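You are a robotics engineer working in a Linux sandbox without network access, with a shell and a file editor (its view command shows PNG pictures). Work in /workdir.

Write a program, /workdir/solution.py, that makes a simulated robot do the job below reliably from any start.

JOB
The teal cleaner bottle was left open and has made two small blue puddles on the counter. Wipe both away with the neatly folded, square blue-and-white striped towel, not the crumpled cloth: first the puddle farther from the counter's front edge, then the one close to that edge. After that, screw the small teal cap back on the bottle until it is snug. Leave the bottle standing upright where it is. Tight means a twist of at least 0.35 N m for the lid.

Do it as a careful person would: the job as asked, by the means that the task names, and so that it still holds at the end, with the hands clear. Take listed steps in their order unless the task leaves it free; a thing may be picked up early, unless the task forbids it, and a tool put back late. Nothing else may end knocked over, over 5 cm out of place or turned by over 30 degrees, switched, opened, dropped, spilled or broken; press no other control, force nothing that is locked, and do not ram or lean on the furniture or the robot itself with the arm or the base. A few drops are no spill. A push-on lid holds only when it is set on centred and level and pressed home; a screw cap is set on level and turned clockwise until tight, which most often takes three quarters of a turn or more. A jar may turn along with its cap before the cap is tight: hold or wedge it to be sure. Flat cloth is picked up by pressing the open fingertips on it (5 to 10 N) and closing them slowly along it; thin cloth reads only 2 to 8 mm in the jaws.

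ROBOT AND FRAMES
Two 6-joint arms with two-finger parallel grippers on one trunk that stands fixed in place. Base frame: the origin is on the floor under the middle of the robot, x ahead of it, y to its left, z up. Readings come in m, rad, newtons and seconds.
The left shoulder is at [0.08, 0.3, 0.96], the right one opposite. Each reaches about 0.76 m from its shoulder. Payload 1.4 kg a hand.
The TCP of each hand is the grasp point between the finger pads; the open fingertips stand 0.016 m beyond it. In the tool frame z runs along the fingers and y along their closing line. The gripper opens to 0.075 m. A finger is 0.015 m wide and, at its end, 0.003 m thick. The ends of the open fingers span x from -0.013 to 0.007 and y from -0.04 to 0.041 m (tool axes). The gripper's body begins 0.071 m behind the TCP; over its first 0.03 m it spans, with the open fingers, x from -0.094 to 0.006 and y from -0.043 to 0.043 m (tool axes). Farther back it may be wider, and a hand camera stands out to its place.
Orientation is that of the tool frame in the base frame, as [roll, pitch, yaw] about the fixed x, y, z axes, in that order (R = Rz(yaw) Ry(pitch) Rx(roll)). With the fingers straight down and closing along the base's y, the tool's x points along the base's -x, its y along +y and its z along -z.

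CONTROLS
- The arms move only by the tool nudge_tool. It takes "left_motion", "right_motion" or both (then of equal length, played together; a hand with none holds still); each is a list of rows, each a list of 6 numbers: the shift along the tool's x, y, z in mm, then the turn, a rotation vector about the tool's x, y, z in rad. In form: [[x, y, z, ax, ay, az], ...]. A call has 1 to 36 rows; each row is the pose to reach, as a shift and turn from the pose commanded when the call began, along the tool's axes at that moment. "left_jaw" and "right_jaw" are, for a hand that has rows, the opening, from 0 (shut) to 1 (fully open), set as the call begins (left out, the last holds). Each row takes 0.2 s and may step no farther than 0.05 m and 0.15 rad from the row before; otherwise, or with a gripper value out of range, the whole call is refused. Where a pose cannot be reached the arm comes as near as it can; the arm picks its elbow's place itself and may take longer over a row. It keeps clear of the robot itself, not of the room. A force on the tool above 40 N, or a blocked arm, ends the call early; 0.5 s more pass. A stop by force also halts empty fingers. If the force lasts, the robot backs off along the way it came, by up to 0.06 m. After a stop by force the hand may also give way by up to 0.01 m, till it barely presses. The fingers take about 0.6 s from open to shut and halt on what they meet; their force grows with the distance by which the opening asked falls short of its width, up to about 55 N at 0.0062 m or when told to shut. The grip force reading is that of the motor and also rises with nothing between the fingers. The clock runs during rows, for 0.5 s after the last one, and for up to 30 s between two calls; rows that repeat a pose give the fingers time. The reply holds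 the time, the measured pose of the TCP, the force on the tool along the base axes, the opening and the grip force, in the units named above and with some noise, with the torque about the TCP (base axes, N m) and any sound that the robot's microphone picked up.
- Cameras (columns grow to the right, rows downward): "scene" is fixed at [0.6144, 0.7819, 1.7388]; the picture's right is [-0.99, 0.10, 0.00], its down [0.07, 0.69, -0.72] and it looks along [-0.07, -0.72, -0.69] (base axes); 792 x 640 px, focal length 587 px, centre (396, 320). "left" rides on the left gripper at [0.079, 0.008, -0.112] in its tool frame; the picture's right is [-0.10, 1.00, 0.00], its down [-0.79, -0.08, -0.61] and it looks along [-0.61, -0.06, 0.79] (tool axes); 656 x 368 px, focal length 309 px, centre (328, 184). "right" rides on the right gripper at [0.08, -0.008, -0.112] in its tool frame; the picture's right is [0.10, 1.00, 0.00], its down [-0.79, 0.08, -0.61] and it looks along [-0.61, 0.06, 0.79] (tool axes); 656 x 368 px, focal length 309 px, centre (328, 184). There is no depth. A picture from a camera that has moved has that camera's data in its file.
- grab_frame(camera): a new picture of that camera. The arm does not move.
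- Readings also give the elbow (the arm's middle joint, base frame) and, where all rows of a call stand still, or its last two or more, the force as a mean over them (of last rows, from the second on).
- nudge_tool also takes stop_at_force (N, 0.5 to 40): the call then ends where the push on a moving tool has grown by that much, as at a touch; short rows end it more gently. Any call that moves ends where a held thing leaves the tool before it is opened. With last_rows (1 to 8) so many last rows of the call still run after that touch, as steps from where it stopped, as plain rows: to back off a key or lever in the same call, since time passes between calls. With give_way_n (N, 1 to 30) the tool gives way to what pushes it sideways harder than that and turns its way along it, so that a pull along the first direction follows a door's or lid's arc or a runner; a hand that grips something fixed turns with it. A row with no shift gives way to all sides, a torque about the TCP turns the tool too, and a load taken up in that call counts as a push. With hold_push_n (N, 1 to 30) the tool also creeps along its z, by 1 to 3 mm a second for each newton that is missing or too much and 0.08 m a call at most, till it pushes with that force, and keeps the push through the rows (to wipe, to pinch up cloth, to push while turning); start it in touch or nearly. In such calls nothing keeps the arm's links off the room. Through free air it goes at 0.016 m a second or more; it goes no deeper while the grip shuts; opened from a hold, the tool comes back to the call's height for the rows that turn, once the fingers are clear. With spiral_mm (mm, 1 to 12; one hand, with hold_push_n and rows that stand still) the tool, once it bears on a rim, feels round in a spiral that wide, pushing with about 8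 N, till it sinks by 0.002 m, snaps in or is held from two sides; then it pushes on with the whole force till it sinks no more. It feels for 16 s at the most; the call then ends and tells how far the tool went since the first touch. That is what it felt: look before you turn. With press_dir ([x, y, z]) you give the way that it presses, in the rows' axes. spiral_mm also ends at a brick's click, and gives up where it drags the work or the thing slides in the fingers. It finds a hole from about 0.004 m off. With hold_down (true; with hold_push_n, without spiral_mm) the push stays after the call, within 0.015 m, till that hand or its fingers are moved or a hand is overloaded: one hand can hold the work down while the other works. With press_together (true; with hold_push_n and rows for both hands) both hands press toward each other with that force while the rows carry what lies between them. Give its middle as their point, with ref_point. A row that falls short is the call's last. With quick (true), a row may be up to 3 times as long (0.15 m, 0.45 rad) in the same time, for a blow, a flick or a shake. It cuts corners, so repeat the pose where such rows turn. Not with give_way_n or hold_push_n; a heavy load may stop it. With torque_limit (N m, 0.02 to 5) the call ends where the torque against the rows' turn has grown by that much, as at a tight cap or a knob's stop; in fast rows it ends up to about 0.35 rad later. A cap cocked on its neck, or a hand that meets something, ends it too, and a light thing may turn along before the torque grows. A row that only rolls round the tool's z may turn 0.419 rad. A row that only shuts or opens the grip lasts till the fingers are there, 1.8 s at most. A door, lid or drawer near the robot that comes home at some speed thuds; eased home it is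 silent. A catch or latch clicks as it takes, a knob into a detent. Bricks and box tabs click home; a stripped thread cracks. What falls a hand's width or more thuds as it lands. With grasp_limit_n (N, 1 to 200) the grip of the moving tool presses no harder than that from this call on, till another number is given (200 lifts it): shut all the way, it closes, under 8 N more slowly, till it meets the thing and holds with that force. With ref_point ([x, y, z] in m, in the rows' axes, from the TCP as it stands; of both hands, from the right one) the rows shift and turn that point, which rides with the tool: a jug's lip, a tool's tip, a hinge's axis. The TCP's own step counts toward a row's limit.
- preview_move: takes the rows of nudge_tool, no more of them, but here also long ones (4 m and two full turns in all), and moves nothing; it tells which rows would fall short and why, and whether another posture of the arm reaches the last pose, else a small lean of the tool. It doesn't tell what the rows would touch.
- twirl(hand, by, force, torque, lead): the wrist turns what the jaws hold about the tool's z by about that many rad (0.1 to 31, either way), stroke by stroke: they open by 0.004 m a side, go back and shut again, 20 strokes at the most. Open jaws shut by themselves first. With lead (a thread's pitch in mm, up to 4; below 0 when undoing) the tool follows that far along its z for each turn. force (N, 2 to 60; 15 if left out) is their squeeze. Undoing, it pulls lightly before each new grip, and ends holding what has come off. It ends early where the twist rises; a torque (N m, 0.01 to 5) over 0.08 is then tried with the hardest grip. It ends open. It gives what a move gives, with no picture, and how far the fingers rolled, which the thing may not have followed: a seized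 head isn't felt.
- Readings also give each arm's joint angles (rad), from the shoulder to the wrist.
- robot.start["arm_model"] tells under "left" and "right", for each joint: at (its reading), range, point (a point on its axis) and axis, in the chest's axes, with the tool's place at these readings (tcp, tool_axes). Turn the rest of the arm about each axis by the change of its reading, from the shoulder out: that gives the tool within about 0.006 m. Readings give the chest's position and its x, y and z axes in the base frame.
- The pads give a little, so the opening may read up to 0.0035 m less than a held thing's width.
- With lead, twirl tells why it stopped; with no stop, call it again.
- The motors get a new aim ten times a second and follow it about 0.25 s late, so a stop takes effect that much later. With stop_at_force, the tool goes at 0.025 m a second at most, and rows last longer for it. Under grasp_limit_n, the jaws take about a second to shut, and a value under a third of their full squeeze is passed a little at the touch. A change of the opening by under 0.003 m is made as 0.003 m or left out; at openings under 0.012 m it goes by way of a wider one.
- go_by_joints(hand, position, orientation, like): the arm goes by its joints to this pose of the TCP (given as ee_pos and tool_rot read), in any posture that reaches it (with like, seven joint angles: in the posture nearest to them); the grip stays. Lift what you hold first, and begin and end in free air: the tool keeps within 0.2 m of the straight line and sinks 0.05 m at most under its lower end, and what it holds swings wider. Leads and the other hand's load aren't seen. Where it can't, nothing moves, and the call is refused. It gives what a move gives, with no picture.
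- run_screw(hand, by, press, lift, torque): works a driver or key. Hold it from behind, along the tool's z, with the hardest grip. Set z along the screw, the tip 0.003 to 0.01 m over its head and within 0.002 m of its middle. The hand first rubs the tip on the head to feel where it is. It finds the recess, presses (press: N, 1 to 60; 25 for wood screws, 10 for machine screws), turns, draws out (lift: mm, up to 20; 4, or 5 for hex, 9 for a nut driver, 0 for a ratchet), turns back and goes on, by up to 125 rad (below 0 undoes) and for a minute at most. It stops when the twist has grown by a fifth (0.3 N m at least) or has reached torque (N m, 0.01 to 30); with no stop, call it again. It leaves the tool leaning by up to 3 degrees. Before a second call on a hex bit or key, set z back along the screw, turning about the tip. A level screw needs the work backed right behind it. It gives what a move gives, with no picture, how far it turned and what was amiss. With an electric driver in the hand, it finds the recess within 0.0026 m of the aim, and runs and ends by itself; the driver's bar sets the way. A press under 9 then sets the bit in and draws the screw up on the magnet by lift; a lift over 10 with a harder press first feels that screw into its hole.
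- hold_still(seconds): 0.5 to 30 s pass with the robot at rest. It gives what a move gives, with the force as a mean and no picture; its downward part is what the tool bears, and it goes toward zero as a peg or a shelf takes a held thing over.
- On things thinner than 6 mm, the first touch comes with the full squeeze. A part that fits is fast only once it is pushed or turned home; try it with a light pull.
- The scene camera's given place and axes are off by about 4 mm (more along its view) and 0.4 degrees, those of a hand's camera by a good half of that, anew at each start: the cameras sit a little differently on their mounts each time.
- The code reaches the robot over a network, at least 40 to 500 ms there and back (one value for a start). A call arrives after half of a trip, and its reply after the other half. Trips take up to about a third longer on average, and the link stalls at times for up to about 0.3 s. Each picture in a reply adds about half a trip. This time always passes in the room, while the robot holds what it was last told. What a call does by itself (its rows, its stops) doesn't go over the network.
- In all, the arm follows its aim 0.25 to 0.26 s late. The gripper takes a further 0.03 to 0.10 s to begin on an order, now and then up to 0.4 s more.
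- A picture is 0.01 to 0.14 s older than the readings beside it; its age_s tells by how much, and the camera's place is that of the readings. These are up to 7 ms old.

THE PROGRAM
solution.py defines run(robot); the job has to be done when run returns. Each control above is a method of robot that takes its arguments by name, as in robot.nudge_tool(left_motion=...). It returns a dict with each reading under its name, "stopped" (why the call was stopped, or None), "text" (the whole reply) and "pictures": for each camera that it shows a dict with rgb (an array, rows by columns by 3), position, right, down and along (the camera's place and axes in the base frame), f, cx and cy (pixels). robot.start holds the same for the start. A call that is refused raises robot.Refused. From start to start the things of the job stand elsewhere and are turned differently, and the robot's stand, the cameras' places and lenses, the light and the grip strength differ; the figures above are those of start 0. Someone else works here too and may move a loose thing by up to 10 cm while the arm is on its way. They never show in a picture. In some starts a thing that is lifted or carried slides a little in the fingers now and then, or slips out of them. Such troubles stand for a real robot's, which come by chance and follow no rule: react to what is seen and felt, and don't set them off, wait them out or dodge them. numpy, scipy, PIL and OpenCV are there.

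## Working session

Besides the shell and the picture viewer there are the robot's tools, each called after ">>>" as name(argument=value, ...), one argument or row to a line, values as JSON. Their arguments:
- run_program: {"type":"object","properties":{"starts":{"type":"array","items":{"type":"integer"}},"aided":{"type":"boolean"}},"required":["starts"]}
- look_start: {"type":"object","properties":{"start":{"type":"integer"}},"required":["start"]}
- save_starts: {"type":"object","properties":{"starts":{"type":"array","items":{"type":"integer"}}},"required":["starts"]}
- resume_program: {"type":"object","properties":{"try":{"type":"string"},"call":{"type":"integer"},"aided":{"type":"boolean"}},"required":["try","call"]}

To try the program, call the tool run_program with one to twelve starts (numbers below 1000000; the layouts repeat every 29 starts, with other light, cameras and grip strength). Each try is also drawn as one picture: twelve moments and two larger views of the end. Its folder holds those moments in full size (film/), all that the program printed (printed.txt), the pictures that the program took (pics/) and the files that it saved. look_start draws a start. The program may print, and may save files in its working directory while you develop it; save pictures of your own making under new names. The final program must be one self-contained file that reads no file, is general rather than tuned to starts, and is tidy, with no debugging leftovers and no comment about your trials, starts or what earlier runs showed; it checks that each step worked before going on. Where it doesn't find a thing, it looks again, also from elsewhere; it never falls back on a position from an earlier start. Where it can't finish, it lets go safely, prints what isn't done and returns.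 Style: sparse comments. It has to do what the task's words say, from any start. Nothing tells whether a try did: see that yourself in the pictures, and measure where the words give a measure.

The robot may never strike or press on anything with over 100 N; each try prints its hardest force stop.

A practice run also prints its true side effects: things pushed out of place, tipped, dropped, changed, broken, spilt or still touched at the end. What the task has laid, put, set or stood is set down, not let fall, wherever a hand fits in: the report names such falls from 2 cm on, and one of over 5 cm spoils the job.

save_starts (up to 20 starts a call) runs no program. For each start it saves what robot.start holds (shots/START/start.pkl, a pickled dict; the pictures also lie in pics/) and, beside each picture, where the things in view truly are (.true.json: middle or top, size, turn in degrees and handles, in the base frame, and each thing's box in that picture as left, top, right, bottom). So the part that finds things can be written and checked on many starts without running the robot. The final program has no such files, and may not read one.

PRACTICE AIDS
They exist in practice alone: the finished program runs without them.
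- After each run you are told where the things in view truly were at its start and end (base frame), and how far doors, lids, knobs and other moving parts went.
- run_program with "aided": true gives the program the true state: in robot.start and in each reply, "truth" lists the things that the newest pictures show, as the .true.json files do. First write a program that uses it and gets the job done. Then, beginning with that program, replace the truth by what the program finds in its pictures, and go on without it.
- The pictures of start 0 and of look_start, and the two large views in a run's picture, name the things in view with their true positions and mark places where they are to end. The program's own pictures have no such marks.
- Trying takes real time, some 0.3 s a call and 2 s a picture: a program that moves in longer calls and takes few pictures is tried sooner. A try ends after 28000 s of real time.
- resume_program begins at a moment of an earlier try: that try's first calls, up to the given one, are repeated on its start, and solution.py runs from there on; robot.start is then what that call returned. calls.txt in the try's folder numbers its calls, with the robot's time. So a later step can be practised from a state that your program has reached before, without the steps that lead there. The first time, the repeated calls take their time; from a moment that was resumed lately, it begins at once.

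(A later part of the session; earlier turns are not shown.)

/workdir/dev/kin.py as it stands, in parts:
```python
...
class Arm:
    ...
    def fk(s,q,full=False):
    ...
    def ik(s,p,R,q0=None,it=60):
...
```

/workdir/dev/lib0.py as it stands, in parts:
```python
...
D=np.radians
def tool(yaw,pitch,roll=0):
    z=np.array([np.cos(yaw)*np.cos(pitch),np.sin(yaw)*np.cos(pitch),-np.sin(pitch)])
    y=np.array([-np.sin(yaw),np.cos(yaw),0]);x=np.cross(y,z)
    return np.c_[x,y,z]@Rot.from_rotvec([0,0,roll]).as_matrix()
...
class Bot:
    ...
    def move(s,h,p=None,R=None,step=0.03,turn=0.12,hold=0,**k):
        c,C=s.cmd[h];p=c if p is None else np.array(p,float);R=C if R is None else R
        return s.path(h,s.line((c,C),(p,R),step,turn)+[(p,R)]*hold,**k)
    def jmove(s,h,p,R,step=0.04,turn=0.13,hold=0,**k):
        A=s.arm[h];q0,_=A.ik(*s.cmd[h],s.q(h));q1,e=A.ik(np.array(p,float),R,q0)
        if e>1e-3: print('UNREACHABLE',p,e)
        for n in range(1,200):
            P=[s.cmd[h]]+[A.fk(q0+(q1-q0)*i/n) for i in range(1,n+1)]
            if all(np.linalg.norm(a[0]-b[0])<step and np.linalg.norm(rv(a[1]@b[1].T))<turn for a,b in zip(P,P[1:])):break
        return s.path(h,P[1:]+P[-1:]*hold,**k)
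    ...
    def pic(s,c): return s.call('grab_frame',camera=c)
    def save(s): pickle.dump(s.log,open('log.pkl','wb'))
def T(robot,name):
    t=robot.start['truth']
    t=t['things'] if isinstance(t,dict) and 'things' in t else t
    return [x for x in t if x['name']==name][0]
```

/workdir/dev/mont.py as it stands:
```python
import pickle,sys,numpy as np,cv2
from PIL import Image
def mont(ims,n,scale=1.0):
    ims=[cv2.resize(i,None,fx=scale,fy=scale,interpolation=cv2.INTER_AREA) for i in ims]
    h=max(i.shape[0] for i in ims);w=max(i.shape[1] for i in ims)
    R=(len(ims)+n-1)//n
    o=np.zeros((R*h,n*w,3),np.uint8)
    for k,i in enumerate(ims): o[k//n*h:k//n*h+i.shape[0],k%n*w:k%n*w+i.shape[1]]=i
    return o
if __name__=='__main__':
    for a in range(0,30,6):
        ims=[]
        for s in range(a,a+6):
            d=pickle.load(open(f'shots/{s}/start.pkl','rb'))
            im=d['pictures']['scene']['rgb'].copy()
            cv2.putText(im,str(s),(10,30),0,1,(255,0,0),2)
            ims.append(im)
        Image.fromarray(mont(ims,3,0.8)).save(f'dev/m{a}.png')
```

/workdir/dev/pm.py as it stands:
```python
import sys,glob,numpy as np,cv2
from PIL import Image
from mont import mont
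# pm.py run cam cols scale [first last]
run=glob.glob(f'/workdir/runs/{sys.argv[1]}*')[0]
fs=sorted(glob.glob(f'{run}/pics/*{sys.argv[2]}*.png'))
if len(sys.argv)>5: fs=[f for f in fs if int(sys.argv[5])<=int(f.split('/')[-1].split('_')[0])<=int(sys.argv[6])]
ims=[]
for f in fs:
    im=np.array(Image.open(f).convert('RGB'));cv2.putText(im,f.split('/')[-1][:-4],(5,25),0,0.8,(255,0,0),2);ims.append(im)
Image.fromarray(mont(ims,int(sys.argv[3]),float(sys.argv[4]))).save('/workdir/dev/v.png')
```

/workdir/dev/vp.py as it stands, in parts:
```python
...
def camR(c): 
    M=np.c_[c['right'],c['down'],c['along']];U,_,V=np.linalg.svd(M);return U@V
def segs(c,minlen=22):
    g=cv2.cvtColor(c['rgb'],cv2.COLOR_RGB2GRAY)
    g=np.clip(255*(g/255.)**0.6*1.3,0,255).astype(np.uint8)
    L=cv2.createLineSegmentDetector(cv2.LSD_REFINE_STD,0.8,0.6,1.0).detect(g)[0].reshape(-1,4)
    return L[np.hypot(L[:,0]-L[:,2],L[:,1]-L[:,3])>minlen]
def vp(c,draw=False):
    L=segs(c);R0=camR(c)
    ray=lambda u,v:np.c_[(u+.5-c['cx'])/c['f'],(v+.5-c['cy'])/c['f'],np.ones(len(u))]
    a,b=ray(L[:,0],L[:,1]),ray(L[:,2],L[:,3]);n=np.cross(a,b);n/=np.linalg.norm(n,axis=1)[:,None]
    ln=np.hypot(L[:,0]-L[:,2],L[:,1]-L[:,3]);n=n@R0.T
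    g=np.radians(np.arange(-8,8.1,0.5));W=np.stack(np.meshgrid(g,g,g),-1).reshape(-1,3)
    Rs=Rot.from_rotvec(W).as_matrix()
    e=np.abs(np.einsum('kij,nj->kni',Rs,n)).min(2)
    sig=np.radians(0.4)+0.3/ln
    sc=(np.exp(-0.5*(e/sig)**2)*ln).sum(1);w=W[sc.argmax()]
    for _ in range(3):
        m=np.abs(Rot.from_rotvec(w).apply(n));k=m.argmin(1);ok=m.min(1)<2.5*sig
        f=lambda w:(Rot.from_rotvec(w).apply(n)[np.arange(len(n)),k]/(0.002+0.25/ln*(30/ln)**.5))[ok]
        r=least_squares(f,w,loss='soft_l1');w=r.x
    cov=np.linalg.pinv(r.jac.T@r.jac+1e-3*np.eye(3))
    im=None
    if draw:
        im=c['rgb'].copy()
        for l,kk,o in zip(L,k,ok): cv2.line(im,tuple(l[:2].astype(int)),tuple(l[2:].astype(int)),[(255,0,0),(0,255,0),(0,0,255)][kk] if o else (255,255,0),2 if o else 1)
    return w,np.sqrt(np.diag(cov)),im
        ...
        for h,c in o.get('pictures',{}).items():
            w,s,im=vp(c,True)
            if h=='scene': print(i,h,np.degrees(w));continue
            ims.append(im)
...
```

View /workdir/dev/v.png

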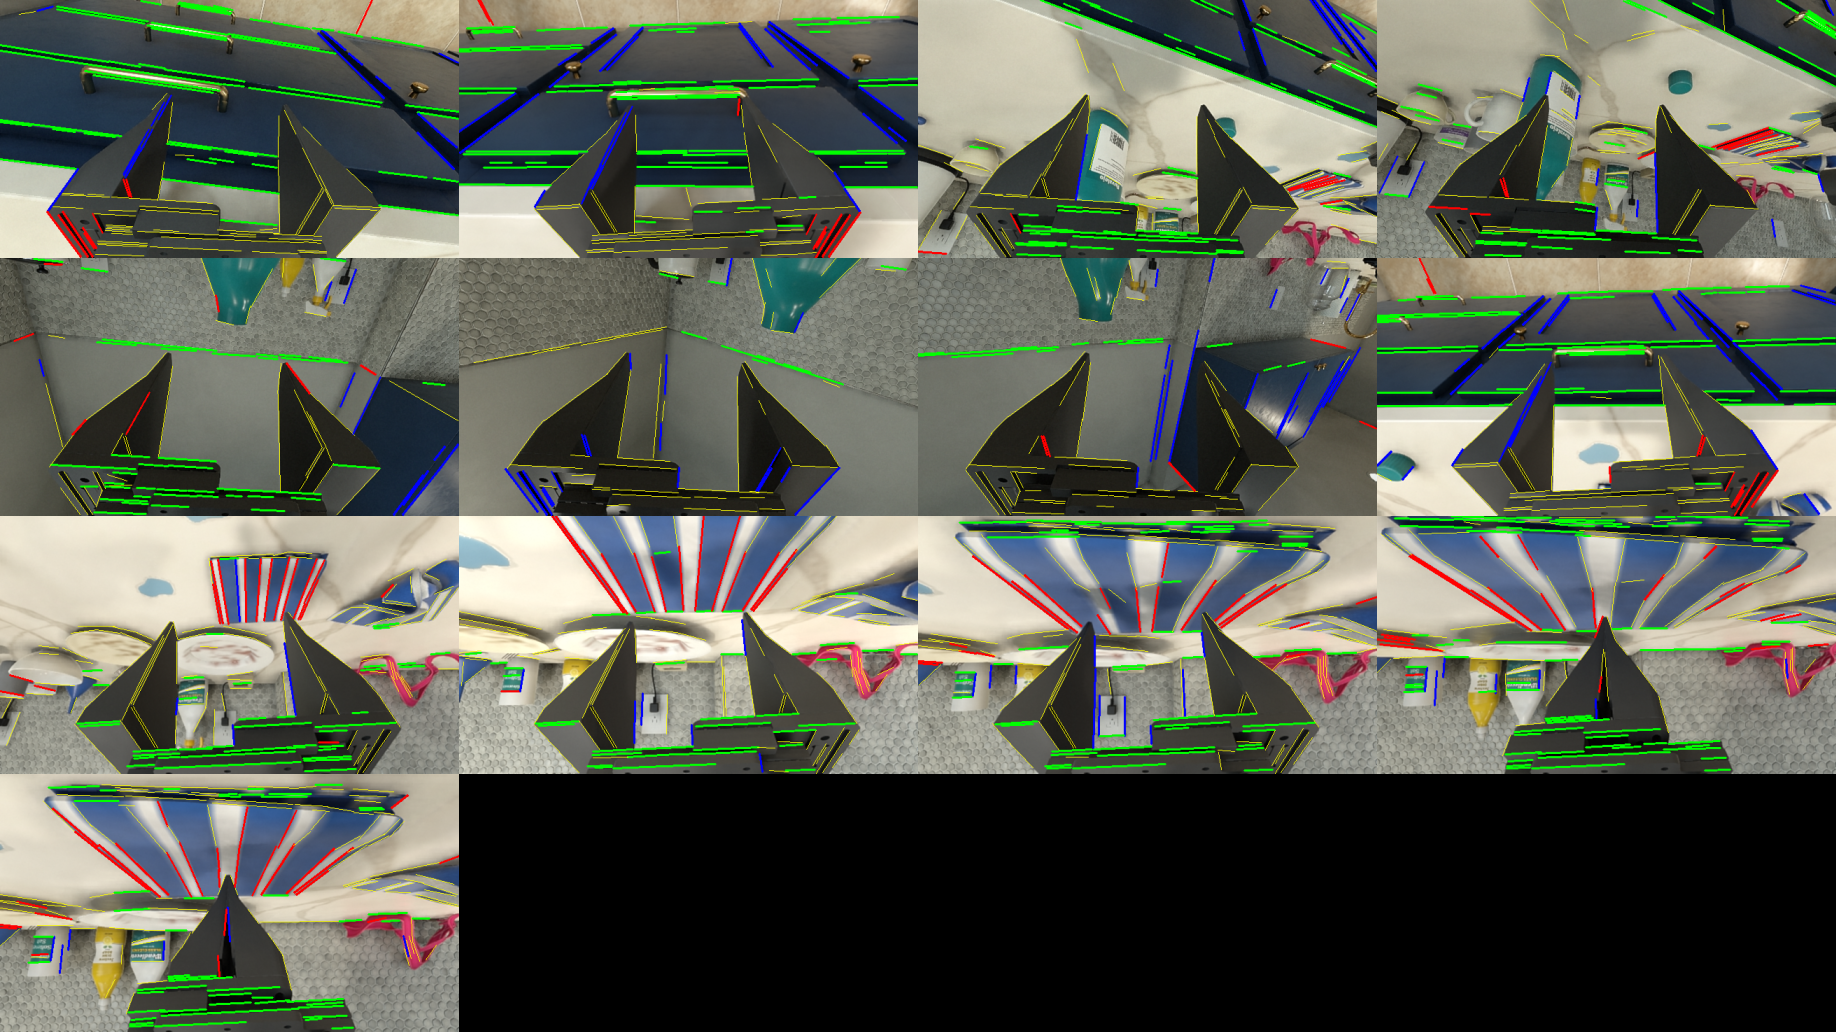

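```bash
cd /workdir/dev; cat > e2.py <<'E'
def run(robot):
    b=Bot(robot)
    try:
        h='left'
        b.move(h,b.cmd[h][0]+[-0.05,0,0.0])
        b.move(h,[0.35,0.3,1.0])
        b.jmove(h,[0.52,0.3,1.05],tool(0,D(50)))
        R=tool(0,D(48))
        b.jmove(h,[0.665,0.35,0.985],R)
        b.move(h,[0.665,0.35,0.97],step=0.005)
        for z in(0.96,0.955,0.95,0.945,0.94,0.935): b.move(h,[0.665,0.35,z],step=0.0025,hold=2)
        b.pic('left');b.pic('scene')
        b.move(h,[0.635,0.18,0.935],step=0.012);b.pic('scene')
        b.move(h,[0.635,0.08,0.935],step=0.012);b.pic('scene')
        b.move(h,[0.635,0.35,0.935],step=0.012);b.pic('scene')
        b.move(h,[0.535,0.35,0.935],step=0.012);b.pic('scene')
        b.move(h,[0.535,0.15,0.935],step=0.012);b.pic('scene')
        b.move(h,[0.665,0.35,0.935],step=0.012);b.pic('scene')
        b.move(h,[0.64,0.35,1.0],step=0.012)
        b.jmove(h,[0.4,0.4,1.05],tool(0.3,D(60)));b.pic('scene')
        h='right'
        o=b.move(h,b.cmd[h][0]+[-0.08,0,0.0])
        o=b.move(h,[0.30,-0.3,1.02]);
        b.jmove(h,[0.47,-0.03,1.05],tool(0,D(50)));b.pic('right')
        b.jmove(h,[0.51,-0.03,1.0],tool(0,D(35)));b.pic('right')
        b.jmove(h,[0.52,-0.03,0.98],tool(0,D(12)));b.pic('right')
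        b.move(h,[0.55,-0.03,0.97]);b.pic('right')
        for z in(0.95,0.94,0.935,0.93,0.925,0.92): b.move(h,[0.55,-0.03,z],step=0.005,hold=2)
        b.pic('scene')
        b.move(h,[0.55,-0.03,0.932],hold=2)
        b.move(h,hold=8,jaw=0,grasp_limit_n=25);b.pic('right')
        b.move(h,[0.54,-0.03,1.0],step=0.015);b.pic('right')
        b.move(h,[0.50,-0.05,1.22]);b.pic('right')
        b.move(h,[0.58,-0.23,1.22],tool(0.13,D(12)));b.pic('right')
        b.move(h,[0.644,-0.222,1.21],step=0.01);b.pic('right')
        b.move(h,[0.644,-0.222,1.195],step=0.01);b.pic('right');b.pic('scene')
    finally: b.save()
E
cat lib0.py e2.py > ../solution.py
```

```text
(no output)
```

>>> run_program(
  starts=[30],
  aided=true,
)

```text
start 30: the program ran to its end; ended at 88 s after 59 calls; force stops 0; side effects: floor cleaner/cap is still touched; picture: runs/005_start30/film.png
truly, at the start (base frame, m): folded tea towel middle [0.68, 0.35, 0.922], turned -90.0 degrees; cleaner bottle middle [0.644, -0.222, 1.038], turned 52.0 degrees; lid middle [0.55, -0.03, 0.926], turned -90.0 degrees; utensil drawer middle [0.688, 0.278, 0.727], slid to 0.0 (shut 0.0, open 0.42); towel drawer middle [0.687, -0.39, 0.725], slid to 0.0 (shut 0.0, open 0.42); dish cloth middle [0.702, 0.582, 0.927], its own corners [[0.622, 0.619, 0.915], [0.635, 0.56, 0.916], [0.769, 0.48, 0.915], [0.778, 0.689, 0.915]], 53% lying open; mug middle [0.805, -0.33, 0.961], turned -120.0 degrees
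truly, at the end (base frame, m): folded tea towel middle [0.701, 0.365, 0.922], turned -58.0 degrees; cleaner bottle middle [0.644, -0.222, 1.038], turned 52.0 degrees; lid middle [0.649, -0.219, 1.183], turned -83.0 degrees; mug middle [0.805, -0.33, 0.961], turned -120.0 degrees; cereal bowl middle [0.91, -0.185, 0.948], turned -90.0 degrees; dish cloth middle [0.702, 0.582, 0.927], its own corners [[0.622, 0.619, 0.915], [0.635, 0.56, 0.916], [0.769, 0.48, 0.915], [0.778, 0.689, 0.915]], 53% lying open; side plate middle [0.86, 0.01, 0.924], turned -90.0 degrees; mug middle [1.0, -0.38, 0.961], turned -40.0 degrees
truly, parts that move: utensil drawer slides from 0 (shut) to 420 (open) mm: 0 at the start, 0 to 0 on the way, 0 at the end; towel drawer slides from 0 (shut) to 420 (open) mm: 0 at the start, 0 to 0 on the way, 0 at the end
 p=[ 0.4681 -0.0322  1.0513] dp=[-1.8 -2.2  1.3] dR=[0.2 0.3 0.4] F=[-7.1, -6.8, -5.5] T=[0.04, 0.0, 0.06] w=0.0749 g=0.0 stop=None
[33]  t=56.1 p=[ 0.5117 -0.0266  0.994 ] dp=[ 1.7  3.4 -6. ] dR=[-0.2  0.6  0.2] F=[6.4, 5.7, 1.8] T=[0.0, 0.09, 0.02] w=0.0749 g=0.0 stop=None
[35]  t=57.9 p=[ 0.5219 -0.029   0.974 ] dp=[ 1.9  1.  -6. ] dR=[-0.1  0.6  0.1] F=[3.5, 3.4, 0.5] T=[0.01, 0.13, 0.04] w=0.0749 g=0.0 stop=None
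[37]  t=59.4 p=[ 0.5463 -0.0309  0.9714] dp=[-3.7 -0.9  1.4] dR=[0.1 0.2 0.1] F=[-4.5, -3.0, 1.5] T=[-0.01, 0.04, -0.03] w=0.0749 g=0.3 stop=None
[39]  t=61.9 p=[ 0.5496 -0.0292  0.9574] dp=[-0.4  0.8  7.4] dR=[ 0.6 -0.4 -0.1] F=[0.3, 0.5, 1.7] T=[-0.02, 0.05, -0.04] w=0.0749 g=0.0 stop=None
[40]  t=63.6 p=[ 0.5494 -0.0297  0.9463] dp=[-0.6  0.3  6.3] dR=[ 0.6 -0.5 -0.1] F=[-1.1, -0.6, 2.4] T=[-0.01, 0.03, -0.02] w=0.0749 g=0.1 stop=None
[41]  t=65.0 p=[ 0.549  -0.0297  0.9407] dp=[-1.   0.3  5.7] dR=[ 0.5 -0.3 -0.1] F=[-0.6, -0.1, 1.9] T=[-0.05, 0.1, 0.01] w=0.0749 g=0.1 stop=None
[42]  t=66.5 p=[ 0.5491 -0.0289  0.936 ] dp=[-0.9  1.1  6. ] dR=[ 0.6 -0.5 -0.1] F=[0.9, 0.6, 3.0] T=[-0.01, 0.06, -0.02] w=0.0749 g=0.0 stop=None
[43]  t=68.0 p=[ 0.5498 -0.0295  0.9318] dp=[-0.2  0.5  6.8] dR=[ 0.6 -0.4 -0.1] F=[-0.7, -0.9, 1.5] T=[0.0, 0.04, -0.03] w=0.0749 g=0.1 stop=None
[44]  t=69.5 p=[ 0.5502 -0.0288  0.9268] dp=[0.2 1.2 6.8] dR=[ 0.5 -0.4 -0. ] F=[-0.2, -0.8, 2.2] T=[-0.01, 0.07, -0.02] w=0.0749 g=0.1 stop=None
[46]  t=71.2 p=[ 0.5494 -0.0291  0.9256] dp=[-0.6  0.9 -6.4] dR=[ 0.2  0.1 -0. ] F=[1.4, 0.9, -1.8] T=[0.08, -0.06, -0.02] w=0.0749 g=0.1 stop=None
[47]  t=75.5 p=[ 0.5489 -0.0295  0.9258] dp=[-1.1  0.5 -6.2] dR=[-0.2  0.2  0. ] F=[-0.1, 0.8, -0.3] T=[0.01, -0.06, 0.03] w=0.0394 g=26.4 stop=None
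[49]  t=77.7 p=[ 0.5405 -0.0317  0.9895] dp=[  0.5  -1.7 -10.5] dR=[-0.6  0.6  0.2] F=[-0.3, -2.0, -2.1] T=[0.05, -0.1, 0.09] w=0.0394 g=26.5 stop=None
[51]  t=80.3 p=[ 0.5005 -0.051   1.2188] dp=[ 0.5 -1.  -1.2] dR=[ 0.  -0.3  0.2] F=[-4.5, -4.4, -5.1] T=[0.07, -0.08, 0.02] w=0.0394 g=25.5 stop=None
[53]  t=82.8 p=[ 0.5768 -0.2298  1.2254] dp=[-3.2  0.2  5.4] dR=[ 0.3 -0.4 -0.1] F=[-0.8, 0.0, -1.5] T=[0.05, -0.02, -0.05] w=0.0394 g=25.8 stop=None
[55]  t=85.3 p=[ 0.6419 -0.2219  1.2113] dp=[-2.1  0.1  1.3] dR=[ 0.3 -0.2 -0.1] F=[-6.5, -1.2, -4.6] T=[0.01, -0.07, -0.09] w=0.0394 g=26.3 stop=None
[57]  t=86.8 p=[ 0.6464 -0.2217  1.1836] dp=[  2.4   0.3 -11.4] dR=[ 0.1  1.6 -0.1] F=[5.2, 2.0, 3.4] T=[0.03, 0.09, -0.04] w=0.0394 g=25.6 stop=None
```

```bash
cd /workdir/dev; grep '^\[' ../runs/005_start30/printed.txt | head -21| cut -c1-170; python3 pm.py 005 right 3 0.95 1 99; cp v.png v1.png; python3 - <<'E'
from PIL import Image
import numpy as np,glob
from mont import mont
fs=sorted(glob.glob('../runs/005_start30/pics/*scene.png'))[1:]
ims=[np.array(Image.open(f).convert('RGB'))[250:640,120:792] for f in fs]
Image.fromarray(mont(ims,4,0.7)).save('v.png')
E
```

```text
[1]  t=1.1 p=[0.3505 0.3005 0.8849] dp=[ 1.1  0.2 -0.3] dR=[-0.1  0.6  0.1] F=[5.5, -0.8, 0.4] T=[0.01, 0.05, 0.04] w=0.0749 g=0.1 stop=None
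[2]  t=2.6 p=[0.3467 0.2988 0.996 ] dp=[-3.3 -1.2 -4. ] dR=[-0.1  0.9 -0.1] F=[-3.1, 0.9, -3.4] T=[0.02, -0.06, -0.03] w=0.0749 g=0.1 stop=None
[3]  t=4.5 p=[0.5171 0.2992 1.0522] dp=[-2.9 -0.8  2.2] dR=[ 0.2  0.5 -0.2] F=[-7.4, 0.8, -4.0] T=[0.01, 0.08, -0.02] w=0.0749 g=0.0 stop=None
[4]  t=6.3 p=[0.6662 0.3513 0.9959] dp=[ 1.2  1.3 10.9] dR=[-0.1 -1.5  0.2] F=[-8.9, -0.4, -1.8] T=[0.01, -0.04, 0.07] w=0.0749 g=0.0 stop=None
[5]  t=7.6 p=[0.6629 0.3513 0.9611] dp=[-2.1  1.3 -8.9] dR=[-0.2  1.5  0.4] F=[14.6, 1.6, 3.5] T=[-0.02, 0.16, 0.06] w=0.0749 g=0.1 stop=None
[6]  t=9.7 p=[0.6677 0.3519 0.96  ] dp=[2.7 1.9 0. ] dR=[-0.1 -0.4  0.3] F=[10.8, 0.5, 3.2] T=[0.01, 0.1, 0.07] w=0.0749 g=0.0 stop=None
[7]  t=11.5 p=[0.6678 0.3511 0.9595] dp=[2.8 1.1 4.5] dR=[ 0.  -0.9  0.3] F=[8.2, 1.1, 4.6] T=[0.04, 0.08, 0.02] w=0.0749 g=0.1 stop=None
[8]  t=13.2 p=[0.6689 0.3515 0.9591] dp=[3.9 1.5 9.1] dR=[ 0.1 -1.4  0.3] F=[7.8, 0.4, 3.9] T=[0.08, 0.12, 0.03] w=0.0749 g=0.0 stop=None
[9]  t=14.9 p=[0.6706 0.3518 0.9589] dp=[ 5.6  1.8 13.9] dR=[ 0.2 -2.   0.3] F=[2.6, 0.3, 3.4] T=[0.06, 0.07, 0.07] w=0.0749 g=0.2 stop=None
[10]  t=16.7 p=[0.6729 0.3525 0.9582] dp=[ 7.9  2.5 18.2] dR=[ 0.3 -3.   0.2] F=[7.3, 0.6, 6.2] T=[0.11, 0.13, 0.03] w=0.0749 g=0.1 stop=None
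[11]  t=18.2 p=[0.6746 0.3523 0.958 ] dp=[ 9.6  2.3 23. ] dR=[ 0.4 -3.8  0.3] F=[4.7, 0.2, 5.1] T=[0.06, 0.08, 0.07] w=0.0749 g=0.1 stop=None
[14]  t=22.6 p=[0.649  0.192  0.9565] dp=[14.  12.  21.5] dR=[ 1.3 -4.9  1.5] F=[-4.3, 1.6, 2.3] T=[0.26, -0.05, -0.02] w=0.0749 g=0.0 stop=None
[16]  t=25.5 p=[0.6441 0.0882 0.9572] dp=[ 9.1  8.2 22.2] dR=[ 0.2 -3.6  1. ] F=[-10.5, 6.9, -0.8] T=[0.17, -0.11, -0.01] w=0.0749 g=0.2 stop=None
[18]  t=31.2 p=[0.6444 0.3426 0.9576] dp=[ 9.4 -7.4 22.6] dR=[-0.4 -4.3 -0.8] F=[-10.4, -1.4, 1.0] T=[0.05, -0.08, 0.06] w=0.0749 g=0.1 stop=None
[20]  t=34.1 p=[0.556  0.3511 0.9577] dp=[21.   1.1 22.7] dR=[ 1.  -6.1 -0.5] F=[6.8, -0.8, 3.6] T=[0.11, 0.02, -0.04] w=0.0749 g=0.1 stop=None
[22]  t=38.6 p=[0.5461 0.1584 0.9563] dp=[11.1  8.4 21.3] dR=[ 0.5 -4.4  1.1] F=[-5.6, 3.9, 1.8] T=[0.15, -0.07, -0.04] w=0.0749 g=0.2 stop=None
[24]  t=43.8 p=[0.6719 0.3445 0.9577] dp=[ 6.9 -5.5 22.7] dR=[-0.2 -3.6 -0.2] F=[-14.2, -2.2, -0.6] T=[0.07, -0.06, 0.09] w=0.0749 g=0.1 stop=None
[26]  t=46.1 p=[0.6409 0.3491 0.9887] dp=[  0.9  -0.9 -11.3] dR=[-0.5  0.8  0.1] F=[-1.3, 0.7, -2.7] T=[0.0, -0.14, 0.01] w=0.0749 g=0.0 stop=None
[27]  t=48.2 p=[0.4065 0.402  1.0495] dp=[ 6.5  2.  -0.5] dR=[ 0.  -0.3 -0.4] F=[-1.0, 0.3, 1.2] T=[-0.02, -0.04, -0.06] w=0.0749 g=0.1 stop=None
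[29]  t=49.9 p=[ 0.317  -0.3011  0.8835] dp=[-0.3 -1.2 -1.4] dR=[-0.1  0.5  0. ] F=[5.9, 0.1, 0.0] T=[0.0, 0.03, -0.03] w=0.0749 g=0.0 stop=None
[30]  t=51.6 p=[ 0.2972 -0.3014  1.0159] dp=[-2.8 -1.4 -4.1] dR=[-0.   0.7 -0.1] F=[0.0, 1.5, -2.5] T=[0.01, -0.03, -0.03] w=0.0749 g=0.1 stop=None
```

View /workdir/dev/v.png

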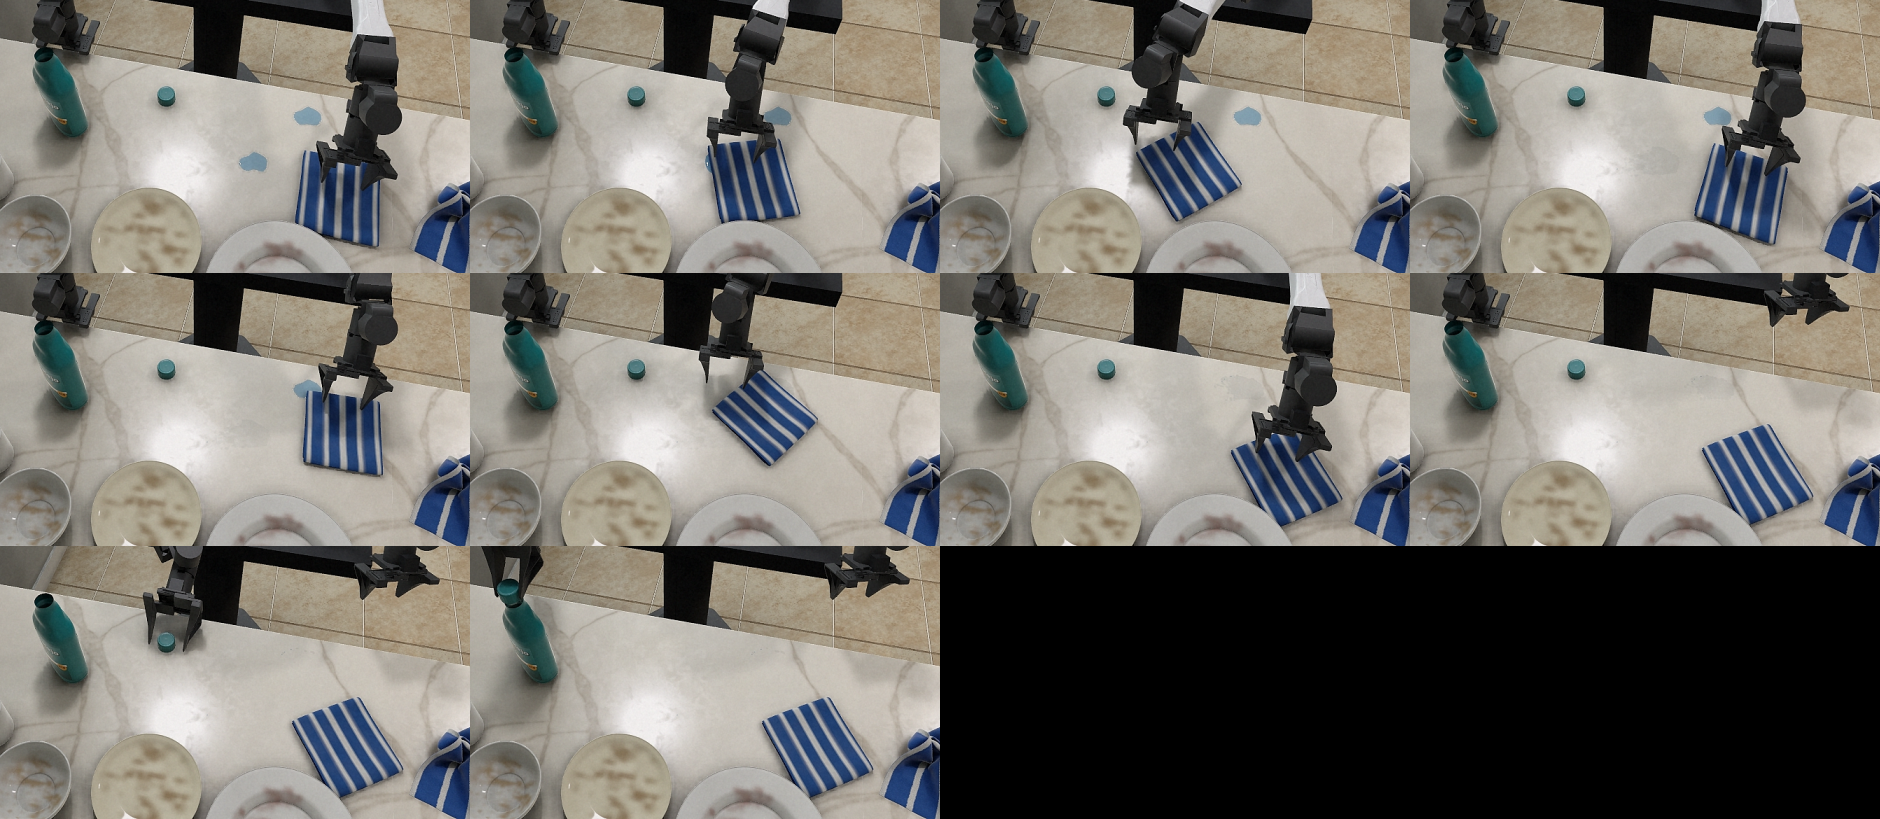

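View /workdir/dev/v1.png

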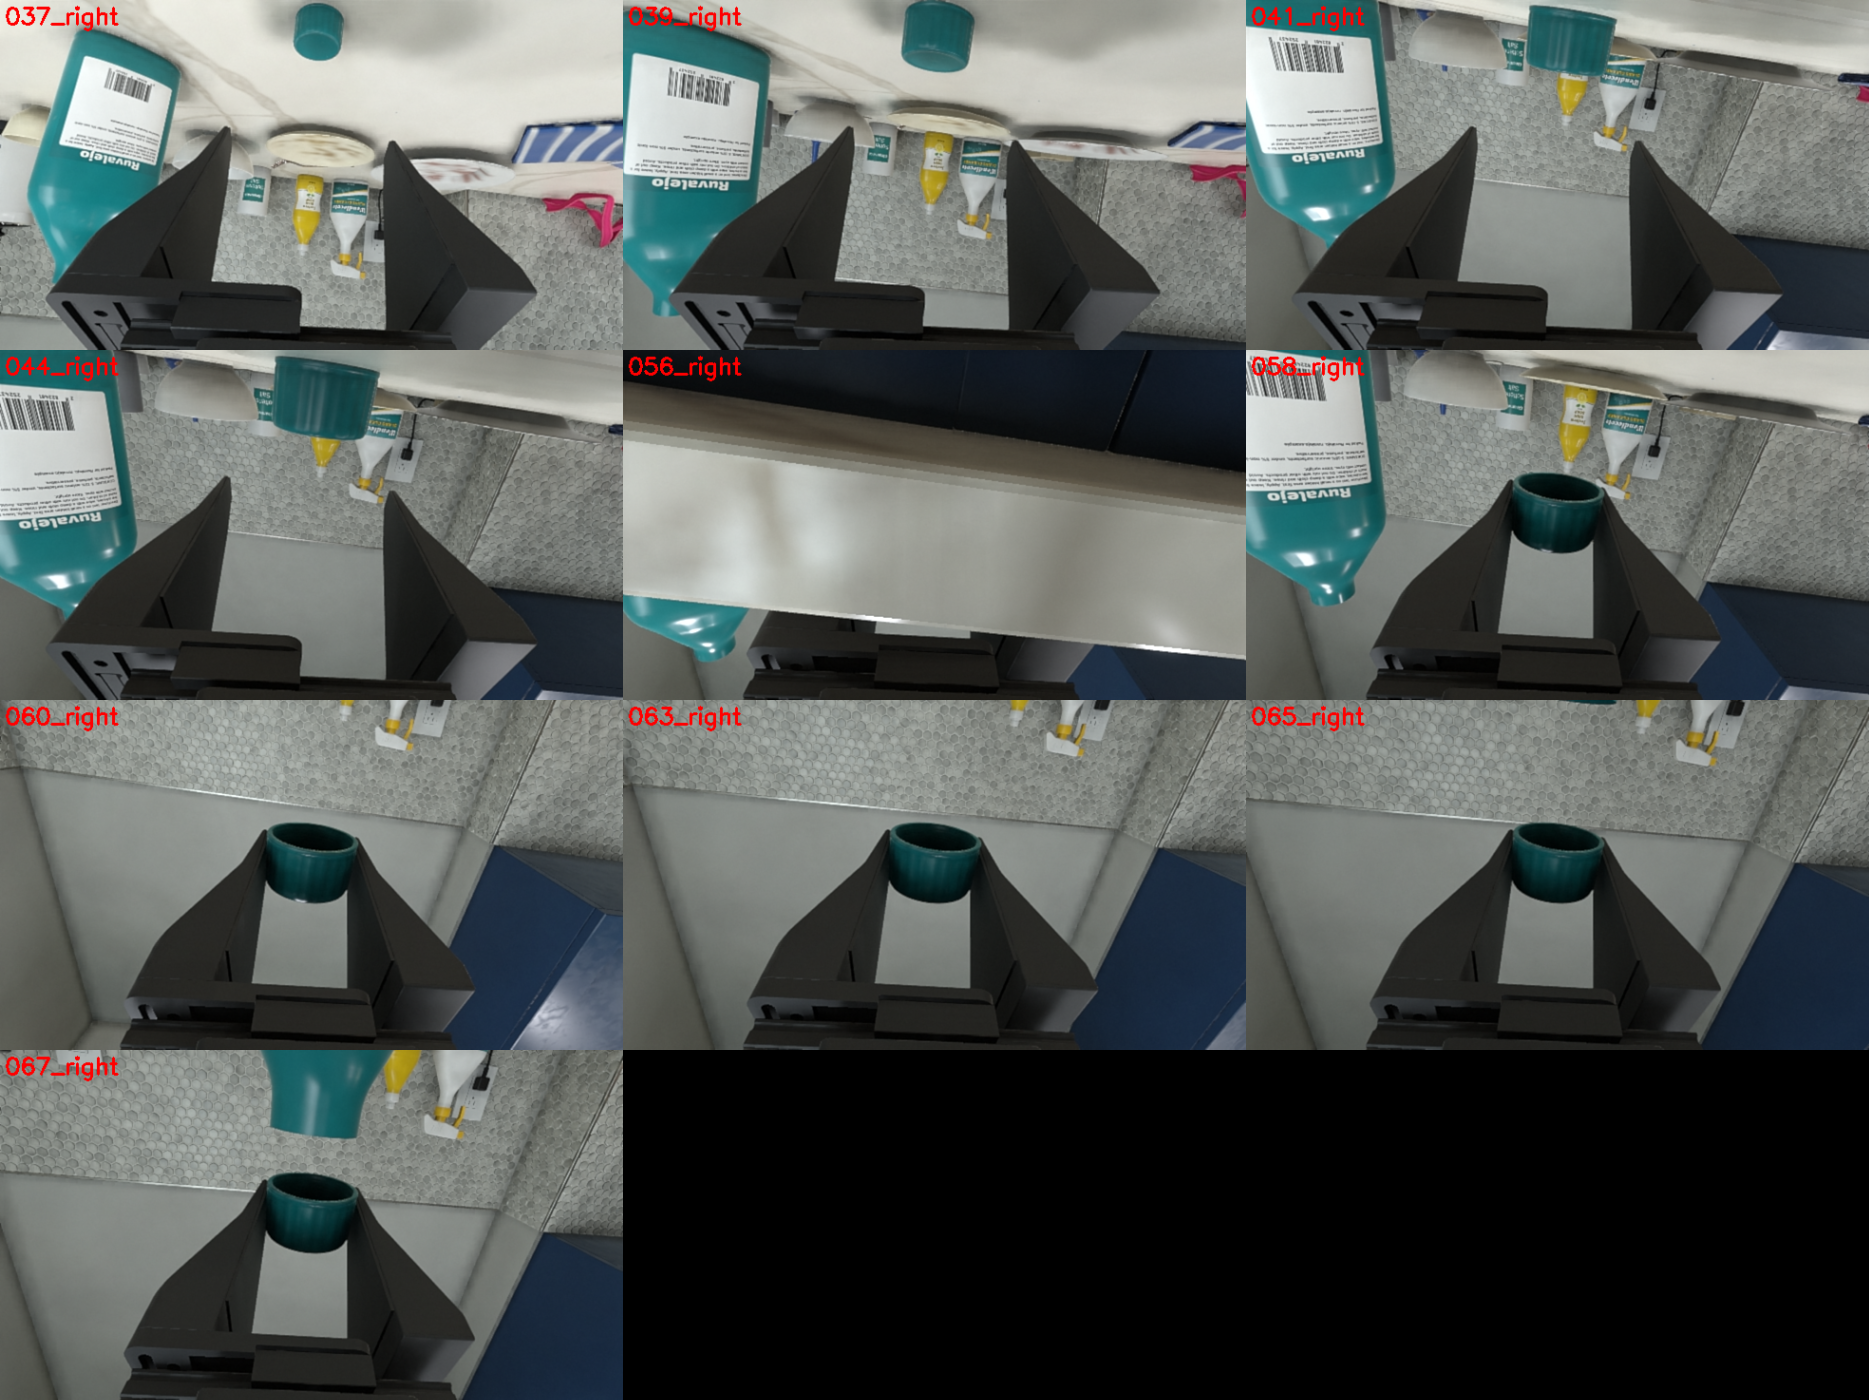

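```bash
cd /workdir/dev; cat > ident.py <<'E'
import sys,glob
from kin import *
np.set_printoptions(precision=3,suppress=True,linewidth=220)
def load(r): return pickle.load(open(glob.glob(f'/workdir/runs/{r}*')[0]+'/log.pkl','rb'))
if __name__=='__main__':
  log=load(sys.argv[1])
  for h in('left','right'):
    A=Arm(log[0]['arm_model'][h]);X=[];Y=[];prev=None
    for i,o in enumerate(log[1:],1):
        if 'left_ee_pos' not in o or h+'_motion' not in o['call'][1] and o['call'][1].get('hand')!=h: continue
        qr=np.array(o[h+'_joint angles'])[[0,1,3,4,5,6]]
        p,R=np.array(o[h+'_ee_pos']),Rot.from_euler('xyz',o[h+'_tool_rot']).as_matrix()
        pf,Rf,Ax,P=A.fk(qr,True)
        qm,_=A.ik(p,R,qr);qc,e=A.ik(*o['cmd'][h],qr)
        J=np.vstack([np.cross(Ax,pf-P).T,Ax.T])
        tau=-J.T@np.r_[o[h+'_ft_force'],o[h+'_ft_torque']]
        print(i,'fkerr',(pf-p)*1e3,'lag',np.round((qc-qm)*1e3),'tau',np.round(tau,2),'dq',np.round((qm-prev)*1e3) if prev is not None else '');prev=qm
        X.append(qc-qm);Y.append(tau)
    X=np.array(X);Y=np.array(Y)
    for j in range(6):
        c=np.polyfit(X[:,j],Y[:,j],1);print(j,c,np.std(Y[:,j]-np.polyval(c,X[:,j])))
E
python3 ident.py 005 | cut -c1-190
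```

```text
1 fkerr [-0.119  0.106 -0.051] lag [  2. -13.  15. -11.   2.  -0.] tau [-0.2   0.47  1.83  1.25  0.13 -0.08] dq 
2 fkerr [ 0.264 -0.315  0.05 ] lag [ -3.   0. -19.   4.   2.  -1.] tau [ 0.22 -0.74 -1.33 -0.53 -0.18  0.07] dq [   6.  -68. -360.  433.    0.    2.]
3 fkerr [0.169 0.171 0.431] lag [ -3.   1.  12. -22.  -2.   3.] tau [ 0.34 -1.14 -2.74 -2.14 -0.13  0.05] dq [   4.   43. -173. -564.   13.    4.]
4 fkerr [ 0.037  0.49  -0.096] lag [ 3. 14.  4.  7.  2. -3.] tau [ 0.29 -0.7  -1.53 -2.02 -0.09 -0.06] dq [-100.  744. -954.  143.  -68.  -65.]
5 fkerr [-0.101  0.486 -0.132] lag [  2. -22.  18. -23.  -2.  -4.] tau [ 0.27  1.87  3.27  3.37 -0.11  0.01] dq [   1.  -38.  191. -102.    4.    1.]
6 fkerr [-0.     0.368 -0.313] lag [  3. -11.  17.   1.  -1.  -3.] tau [-0.19  1.79  2.77  2.55 -0.01 -0.03] dq [ -1. -34.  84. -84.  -2.  -1.]
7 fkerr [ 0.196 -0.029  0.151] lag [ 1. -0. 11.  6. -3. -4.] tau [ 0.27  2.64  2.98  2.23 -0.12  0.06] dq [  2. -20.  43. -33.   2.   1.]
8 fkerr [ 0.     0.08  -0.481] lag [ 2. -1. 25. -0. -1. -3.] tau [-0.13  2.2   2.64  2.   -0.05  0.05] dq [ -1.  -7.  18. -20.  -1.  -2.]
9 fkerr [-0.01  -0.057 -0.633] lag [ 2.  1. 36. -2. -3. -4.] tau [ 0.12  1.96  1.67  0.93 -0.1   0.01] dq [  0.  -7.  19. -23.   1.   1.]
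10 fkerr [-0.144  0.688 -0.355] lag [ 3.  8. 30. 14. -1. -1.] tau [ 0.01  3.59  3.5   2.21 -0.09  0.08] dq [ -1. -12.  34. -39.  -2.  -3.]
11 fkerr [ 0.003 -0.17  -0.045] lag [ 1. 16. 27. 23. -4. -2.] tau [-0.05  2.98  2.71  1.58 -0.05  0.  ] dq [  1. -11.  28. -32.   3.   1.]
14 fkerr [0.113 0.985 0.087] lag [ 13.  24.  -3.  60. -39.  20.] tau [ 0.46  1.31  0.02 -0.58 -0.4   0.28] dq [ 320. -113.  216. -106.  256.  226.]
16 fkerr [ 0.121 -0.103 -0.061] lag [ 10.  33.  -6.  33. -26.  14.] tau [ 1.8  -0.48 -2.   -2.57 -0.78  0.44] dq [ 182.  244. -467.  276.  103.  146.]
18 fkerr [-0.083  0.498 -0.761] lag [-10.  32.  -5.  47.  12.  -7.] tau [-0.31  0.62 -1.66 -1.85  0.09 -0.07] dq [-497. -316.  583. -323. -380. -371.]
20 fkerr [ 0.195 -0.078  0.079] lag [-3.  9. 20. 77.  1.  7.] tau [-0.78  1.73  3.09  1.82  0.2   0.08] dq [ -32. -379.  594. -245.   -6.  -32.]
22 fkerr [ 0.044  0.449 -0.439] lag [ 12.  32.  -1.  42. -32.  19.] tau [ 1.07  0.86 -0.93 -1.06 -0.57  0.31] dq [ 472.   72. -118.  109.  355.  356.]
24 fkerr [0.233 0.455 0.626] lag [-9. 33. -4. 33.  3. -9.] tau [-0.62 -0.31 -2.62 -2.88  0.13 -0.11] dq [-436.  475. -776.  280. -337. -317.]
26 fkerr [-0.146  0.355  0.132] lag [ -0. -12. -18.  15.   4.  -6.] tau [ 0.48 -1.34 -1.04 -0.45 -0.14  0.02] dq [-13. -53. -70. 201.  -4.  -7.]
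27 fkerr [-0.021  0.109 -0.141] lag [  2. -20.  17.   8.   6.   7.] tau [ 0.15  0.52  0.28 -0.07 -0.04  0.06] dq [-187. -775.  787.  175.   72.   75.]
0 [69.268  0.071] 0.3923069811976348
1 [-7.78  0.99] 1.4112367356980728
2 [105.515  -0.403] 1.463278838355223
3 [-19.794   0.524] 1.8228558869385911
4 [14.808 -0.059] 0.13520280755758055
5 [14.518  0.045] 0.06709592403971794
29 fkerr [ 0.05  -0.298 -0.043] lag [ 3. -9.  3. -3. -1.  3.] tau [-0.    0.42  1.95  1.39  0.02 -0.03] dq 
30 fkerr [-0.28   0.002 -0.047] lag [  5.   1. -20.   6.  -0.   4.] tau [-0.33 -0.51 -0.48  0.15  0.26 -0.1 ] dq [  -2. -136. -381.  521.   -1.   -1.]
31 fkerr [-0.054  0.298 -0.319] lag [  5.  12. -12.   1.  12.   7.] tau [ 0.81 -1.65 -3.19 -2.65 -0.12  0.32] dq [ 671.  456. -646. -403.  395.  550.]
33 fkerr [-0.366 -0.053 -0.413] lag [ -2. -22.  15.  -4.   5.  -2.] tau [-0.84  0.55  2.39  1.75  0.47 -0.24] dq [   3.  -69.  475. -654.  129. -114.]
35 fkerr [ 0.027 -0.01   0.218] lag [  3. -16.   8.  -3.   6.  -4.] tau [-0.66  0.09  1.23  0.49  0.55 -0.15] dq [  45.  -37.  484. -900.  166. -245.]
37 fkerr [0.295 0.01  0.439] lag [ -3.  15. -13.  -7.  -1.  -4.] tau [ 0.28  0.82 -0.63 -0.28 -0.5   0.14] dq [-40.  64. -74.  -8. -37. -16.]
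39 fkerr [ 0.05  -0.465 -0.954] lag [ -2.  14.   4. -10.  -2.  -6.] tau [-0.12  0.85  0.76  0.33  0.   -0.01] dq [ -1.  41.  12. -67.   0.   1.]
40 fkerr [-0.032 -0.192 -0.109] lag [-1. 14. -1. -2. -1. -4.] tau [ 0.02  1.23  0.63  0.31 -0.16  0.03] dq [ -0.  23.  18. -41.  -0.  -1.]
41 fkerr [ 0.103 -0.406  0.485] lag [-2. 14. -2. -5. -2. -5.] tau [-0.12  0.89  0.51  0.2  -0.04  0.05] dq [  0.  11.   7. -15.   0.   0.]
42 fkerr [-0.324 -0.055 -0.562] lag [-3. 13. -1. -2. -3. -5.] tau [-0.03  1.57  1.39  0.63  0.   -0.02] dq [  1.  13.   4. -19.   1.   1.]
43 fkerr [-0.059 -0.18  -0.297] lag [-1. 14.  1. -7. -1. -5.] tau [ 0.28  0.73  0.27  0.15 -0.2   0.03] dq [ -2.  10.   3. -12.  -2.  -0.]
44 fkerr [ 0.046 -0.474 -0.439] lag [-1. 13.  4. -8. -0. -4.] tau [ 0.36  1.09  0.62  0.3  -0.19  0.04] dq [  0.  14.   1. -15.  -0.  -1.]
46 fkerr [ 0.045 -0.819 -0.468] lag [ -2. -15.  -5.  18.  -1.  -5.] tau [-0.04 -0.8  -0.18 -0.08  0.16 -0.12] dq [ 1. -1. -2. 14.  1.  1.]
47 fkerr [-0.31  -0.    -0.534] lag [ -3. -12.  -6.  13.  -2.   0.] tau [-0.45 -0.09  0.05  0.04  0.16 -0.04] dq [ 1. -2.  0.  5.  1. -5.]
49 fkerr [ 0.061 -0.45   0.764] lag [  4. -15. -14.  17.   7.   5.] tau [ 0.79 -0.94 -1.08 -0.44 -0.19  0.06] dq [   8. -157.  -59.  226.    5.    0.]
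51 fkerr [-0.204  0.025  0.612] lag [  3.   9. -22.  21.   5.   6.] tau [ 0.8  -0.69 -2.03 -1.46 -0.5   0.13] dq [  28. -207. -649.  841.   27.    7.]
53 fkerr [ 0.015 -0.771  0.202] lag [-2.  9.  6. -8. -3. -5.] tau [-0.01 -0.52 -0.66 -0.39 -0.02 -0.06] dq [-577.  -51.   53.  -66. -685. -167.]
55 fkerr [ 0.064 -0.267 -0.023] lag [ -0.  12. -17.   9.  -1.  -5.] tau [ 0.28 -0.88 -1.95 -1.58 -0.15 -0.  ] dq [  -3.  274. -306.   34.   -4.    0.]
57 fkerr [ 0.     0.131 -0.354] lag [  0. -17.   3. -15.  -1.  -5.] tau [-0.72  0.65  1.57  1.21  0.19 -0.11] dq [ -1.  -2.  90. -55.   0.  -0.]
0 [53.333  0.008] 0.4529948318465005
1 [14.105  0.122] 0.8491165633755735
2 [111.388   0.471] 0.859667720236048
3 [-46.529   0.032] 0.8960886679948951
4 [ 3.837 -0.016] 0.26665628015542103
5 [11.029  0.015] 0.10873668033101906
```

```bash
cd /workdir/dev; python3 - <<'E'
s=open('vp.py').read()
s=s.replace("def segs(c,minlen=22):","""def proj(c,P):
    d=(np.asarray(P)-c['position'])@camR(c)
    return np.stack([d[...,0]/d[...,2]*c['f']+c['cx'],d[...,1]/d[...,2]*c['f']+c['cy']],-1)
def handmask(c,p,R,w):
    m=np.zeros(c['rgb'].shape[:2],np.uint8)
    parts=[[(0.007,s*(w/2-0.001),0.018),(0.007,s*(w/2+0.004),0.018),(-0.013,s*w/2,0.016),(0.007,s*(w/2+0.027),-0.071),(0.0,s*(w/2+0.022),-0.045),(-0.08,s*(w/2-0.003),-0.06),(-0.08,s*(w/2+0.03),-0.07)] for s in(-1,1)]
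    parts.append([(x,y,z) for x in(0.007,-0.09) for y in(-0.058,0.058) for z in(-0.066,-0.1)])
    for P in parts: cv2.fillConvexPoly(m,cv2.convexHull(proj(c,p+np.array(P)@R.T).astype(np.int32)),1)
    return cv2.dilate(m,np.ones((15,15),np.uint8))
def segs(c,minlen=16):""")
s=s.replace("    return L[np.hypot","""    if 'mask' in c:
        H,W=g.shape;bad=0
        for t in(0.1,0.5,0.9):
            m=(L[:,:2]*t+L[:,2:]*(1-t)).astype(int);bad=bad+c['mask'][m[:,1].clip(0,H-1),m[:,0].clip(0,W-1)]
        L=L[bad<2]
    return L[np.hypot""")
s=s.replace("im=c['rgb'].copy()","im=c['rgb'].copy()\n        if 'mask' in c: im[c['mask']>0]+=30")
s=s.replace("            w,s,im=vp(c,True)\n            if h=='scene': print(i,h,np.degrees(w));continue","""            if h=='scene' or len(sys.argv)>2 and h!=sys.argv[2]: continue
            R=Rot.from_euler('xyz',last[h+'_tool_rot']).as_matrix()
            c['mask']=handmask(c,np.array(last[h+'_ee_pos']),R,last[h+'_grip_width'])
            w,s,im=vp(c,True);print('tool',np.degrees(R.T@w),end=' ')""")
open('vp.py','w').write(s)
E
python3 vp.py 004 right; python3 vp.py 005 right
```

```text
tool [ 1.959 -0.347 -2.065] 0 right [-1.961 -0.348  2.064] [0.129 0.208 0.076] [ 0.003  0.466  1.63   1.044  1.578 -0.003]
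tool [ 2.06  -0.134 -1.729] 4 right [-2.385 -0.733  1.013] [0.204 0.132 0.145] [ 0.227  0.23   1.196  1.405  1.566 -0.014]
tool [ 1.792  0.555 -1.711] 6 right [-2.458 -0.157  0.619] [0.184 0.205 0.142] [ 0.262  0.176  1.192  1.262  1.557 -0.026]
tool [ 2.114  0.269 -1.329] 8 right [-1.718  0.086 -1.83 ] [0.15  0.161 0.319] [ 0.147 -0.124  1.826  0.058  1.609  0.007]
tool [ 1.547 -0.735 -1.746] 11 right [-2.054  0.515 -1.224] [0.164 0.202 0.528] [0.419 0.082 1.578 0.23  2.566 0.271]
tool [ 2.671  0.145 -1.139] 13 right [-1.421 -0.766 -2.419] [0.184 0.118 0.583] [-0.082 -0.03   1.728  0.108  0.904 -0.138]
tool [ 1.826 -0.309 -2.225] 0 right [-1.828 -0.306  2.224] [0.144 0.16  0.08 ] [ 0.003  0.466  1.63   1.044  1.578 -0.003]
tool [ 3.304 -0.258  0.347] 32 right [-2.318 -0.264 -2.379] [0.189 0.372 0.529] [0.672 0.51  0.984 1.068 1.974 0.545]
tool [ 7.245 -0.933  2.106] 34 right [-2.504 -0.966 -7.113] [0.134 0.26  0.374] [0.674 0.438 1.463 0.412 2.1   0.429]
tool [ 1.763 -0.34  -2.152] 36 right [-2.484 -0.349 -1.251] [0.083 0.171 0.201] [ 0.719  0.401  1.944 -0.485  2.267  0.187]
tool [ 1.49  -0.324 -2.243] 38 right [-2.507 -0.325 -0.983] [0.079 0.173 0.16 ] [ 0.679  0.466  1.868 -0.492  2.232  0.171]
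tool [ 1.534  0.031 -2.253] 48 right [-2.526  0.026 -1.024] [0.095 0.331 0.237] [ 0.679  0.574  1.915 -0.646  2.232  0.166]
tool [ 1.616 -0.114 -2.273] 50 right [-2.57  -0.134 -1.081] [0.093 0.161 0.198] [ 0.686  0.415  1.855 -0.419  2.238  0.166]
tool [ 1.19  -0.303 -2.239] 52 right [-2.432 -0.31  -0.712] [0.098 0.122 0.453] [0.714 0.209 1.206 0.421 2.262 0.173]
tool [ 0.708  0.241 -2.013] 54 right [-2.128 -0.029 -0.288] [0.144 0.145 0.682] [0.136 0.159 1.26  0.354 1.58  0.005]
tool [ 1.558  0.429 -1.809] 56 right [-2.127  0.163 -1.156] [0.133 0.127 0.513] [0.134 0.433 0.955 0.387 1.576 0.005]
tool [ 1.551  0.546 -1.849] 58 right [-2.215  0.271 -1.07 ] [0.113 0.111 0.394] [0.134 0.431 1.045 0.333 1.576 0.005]
```

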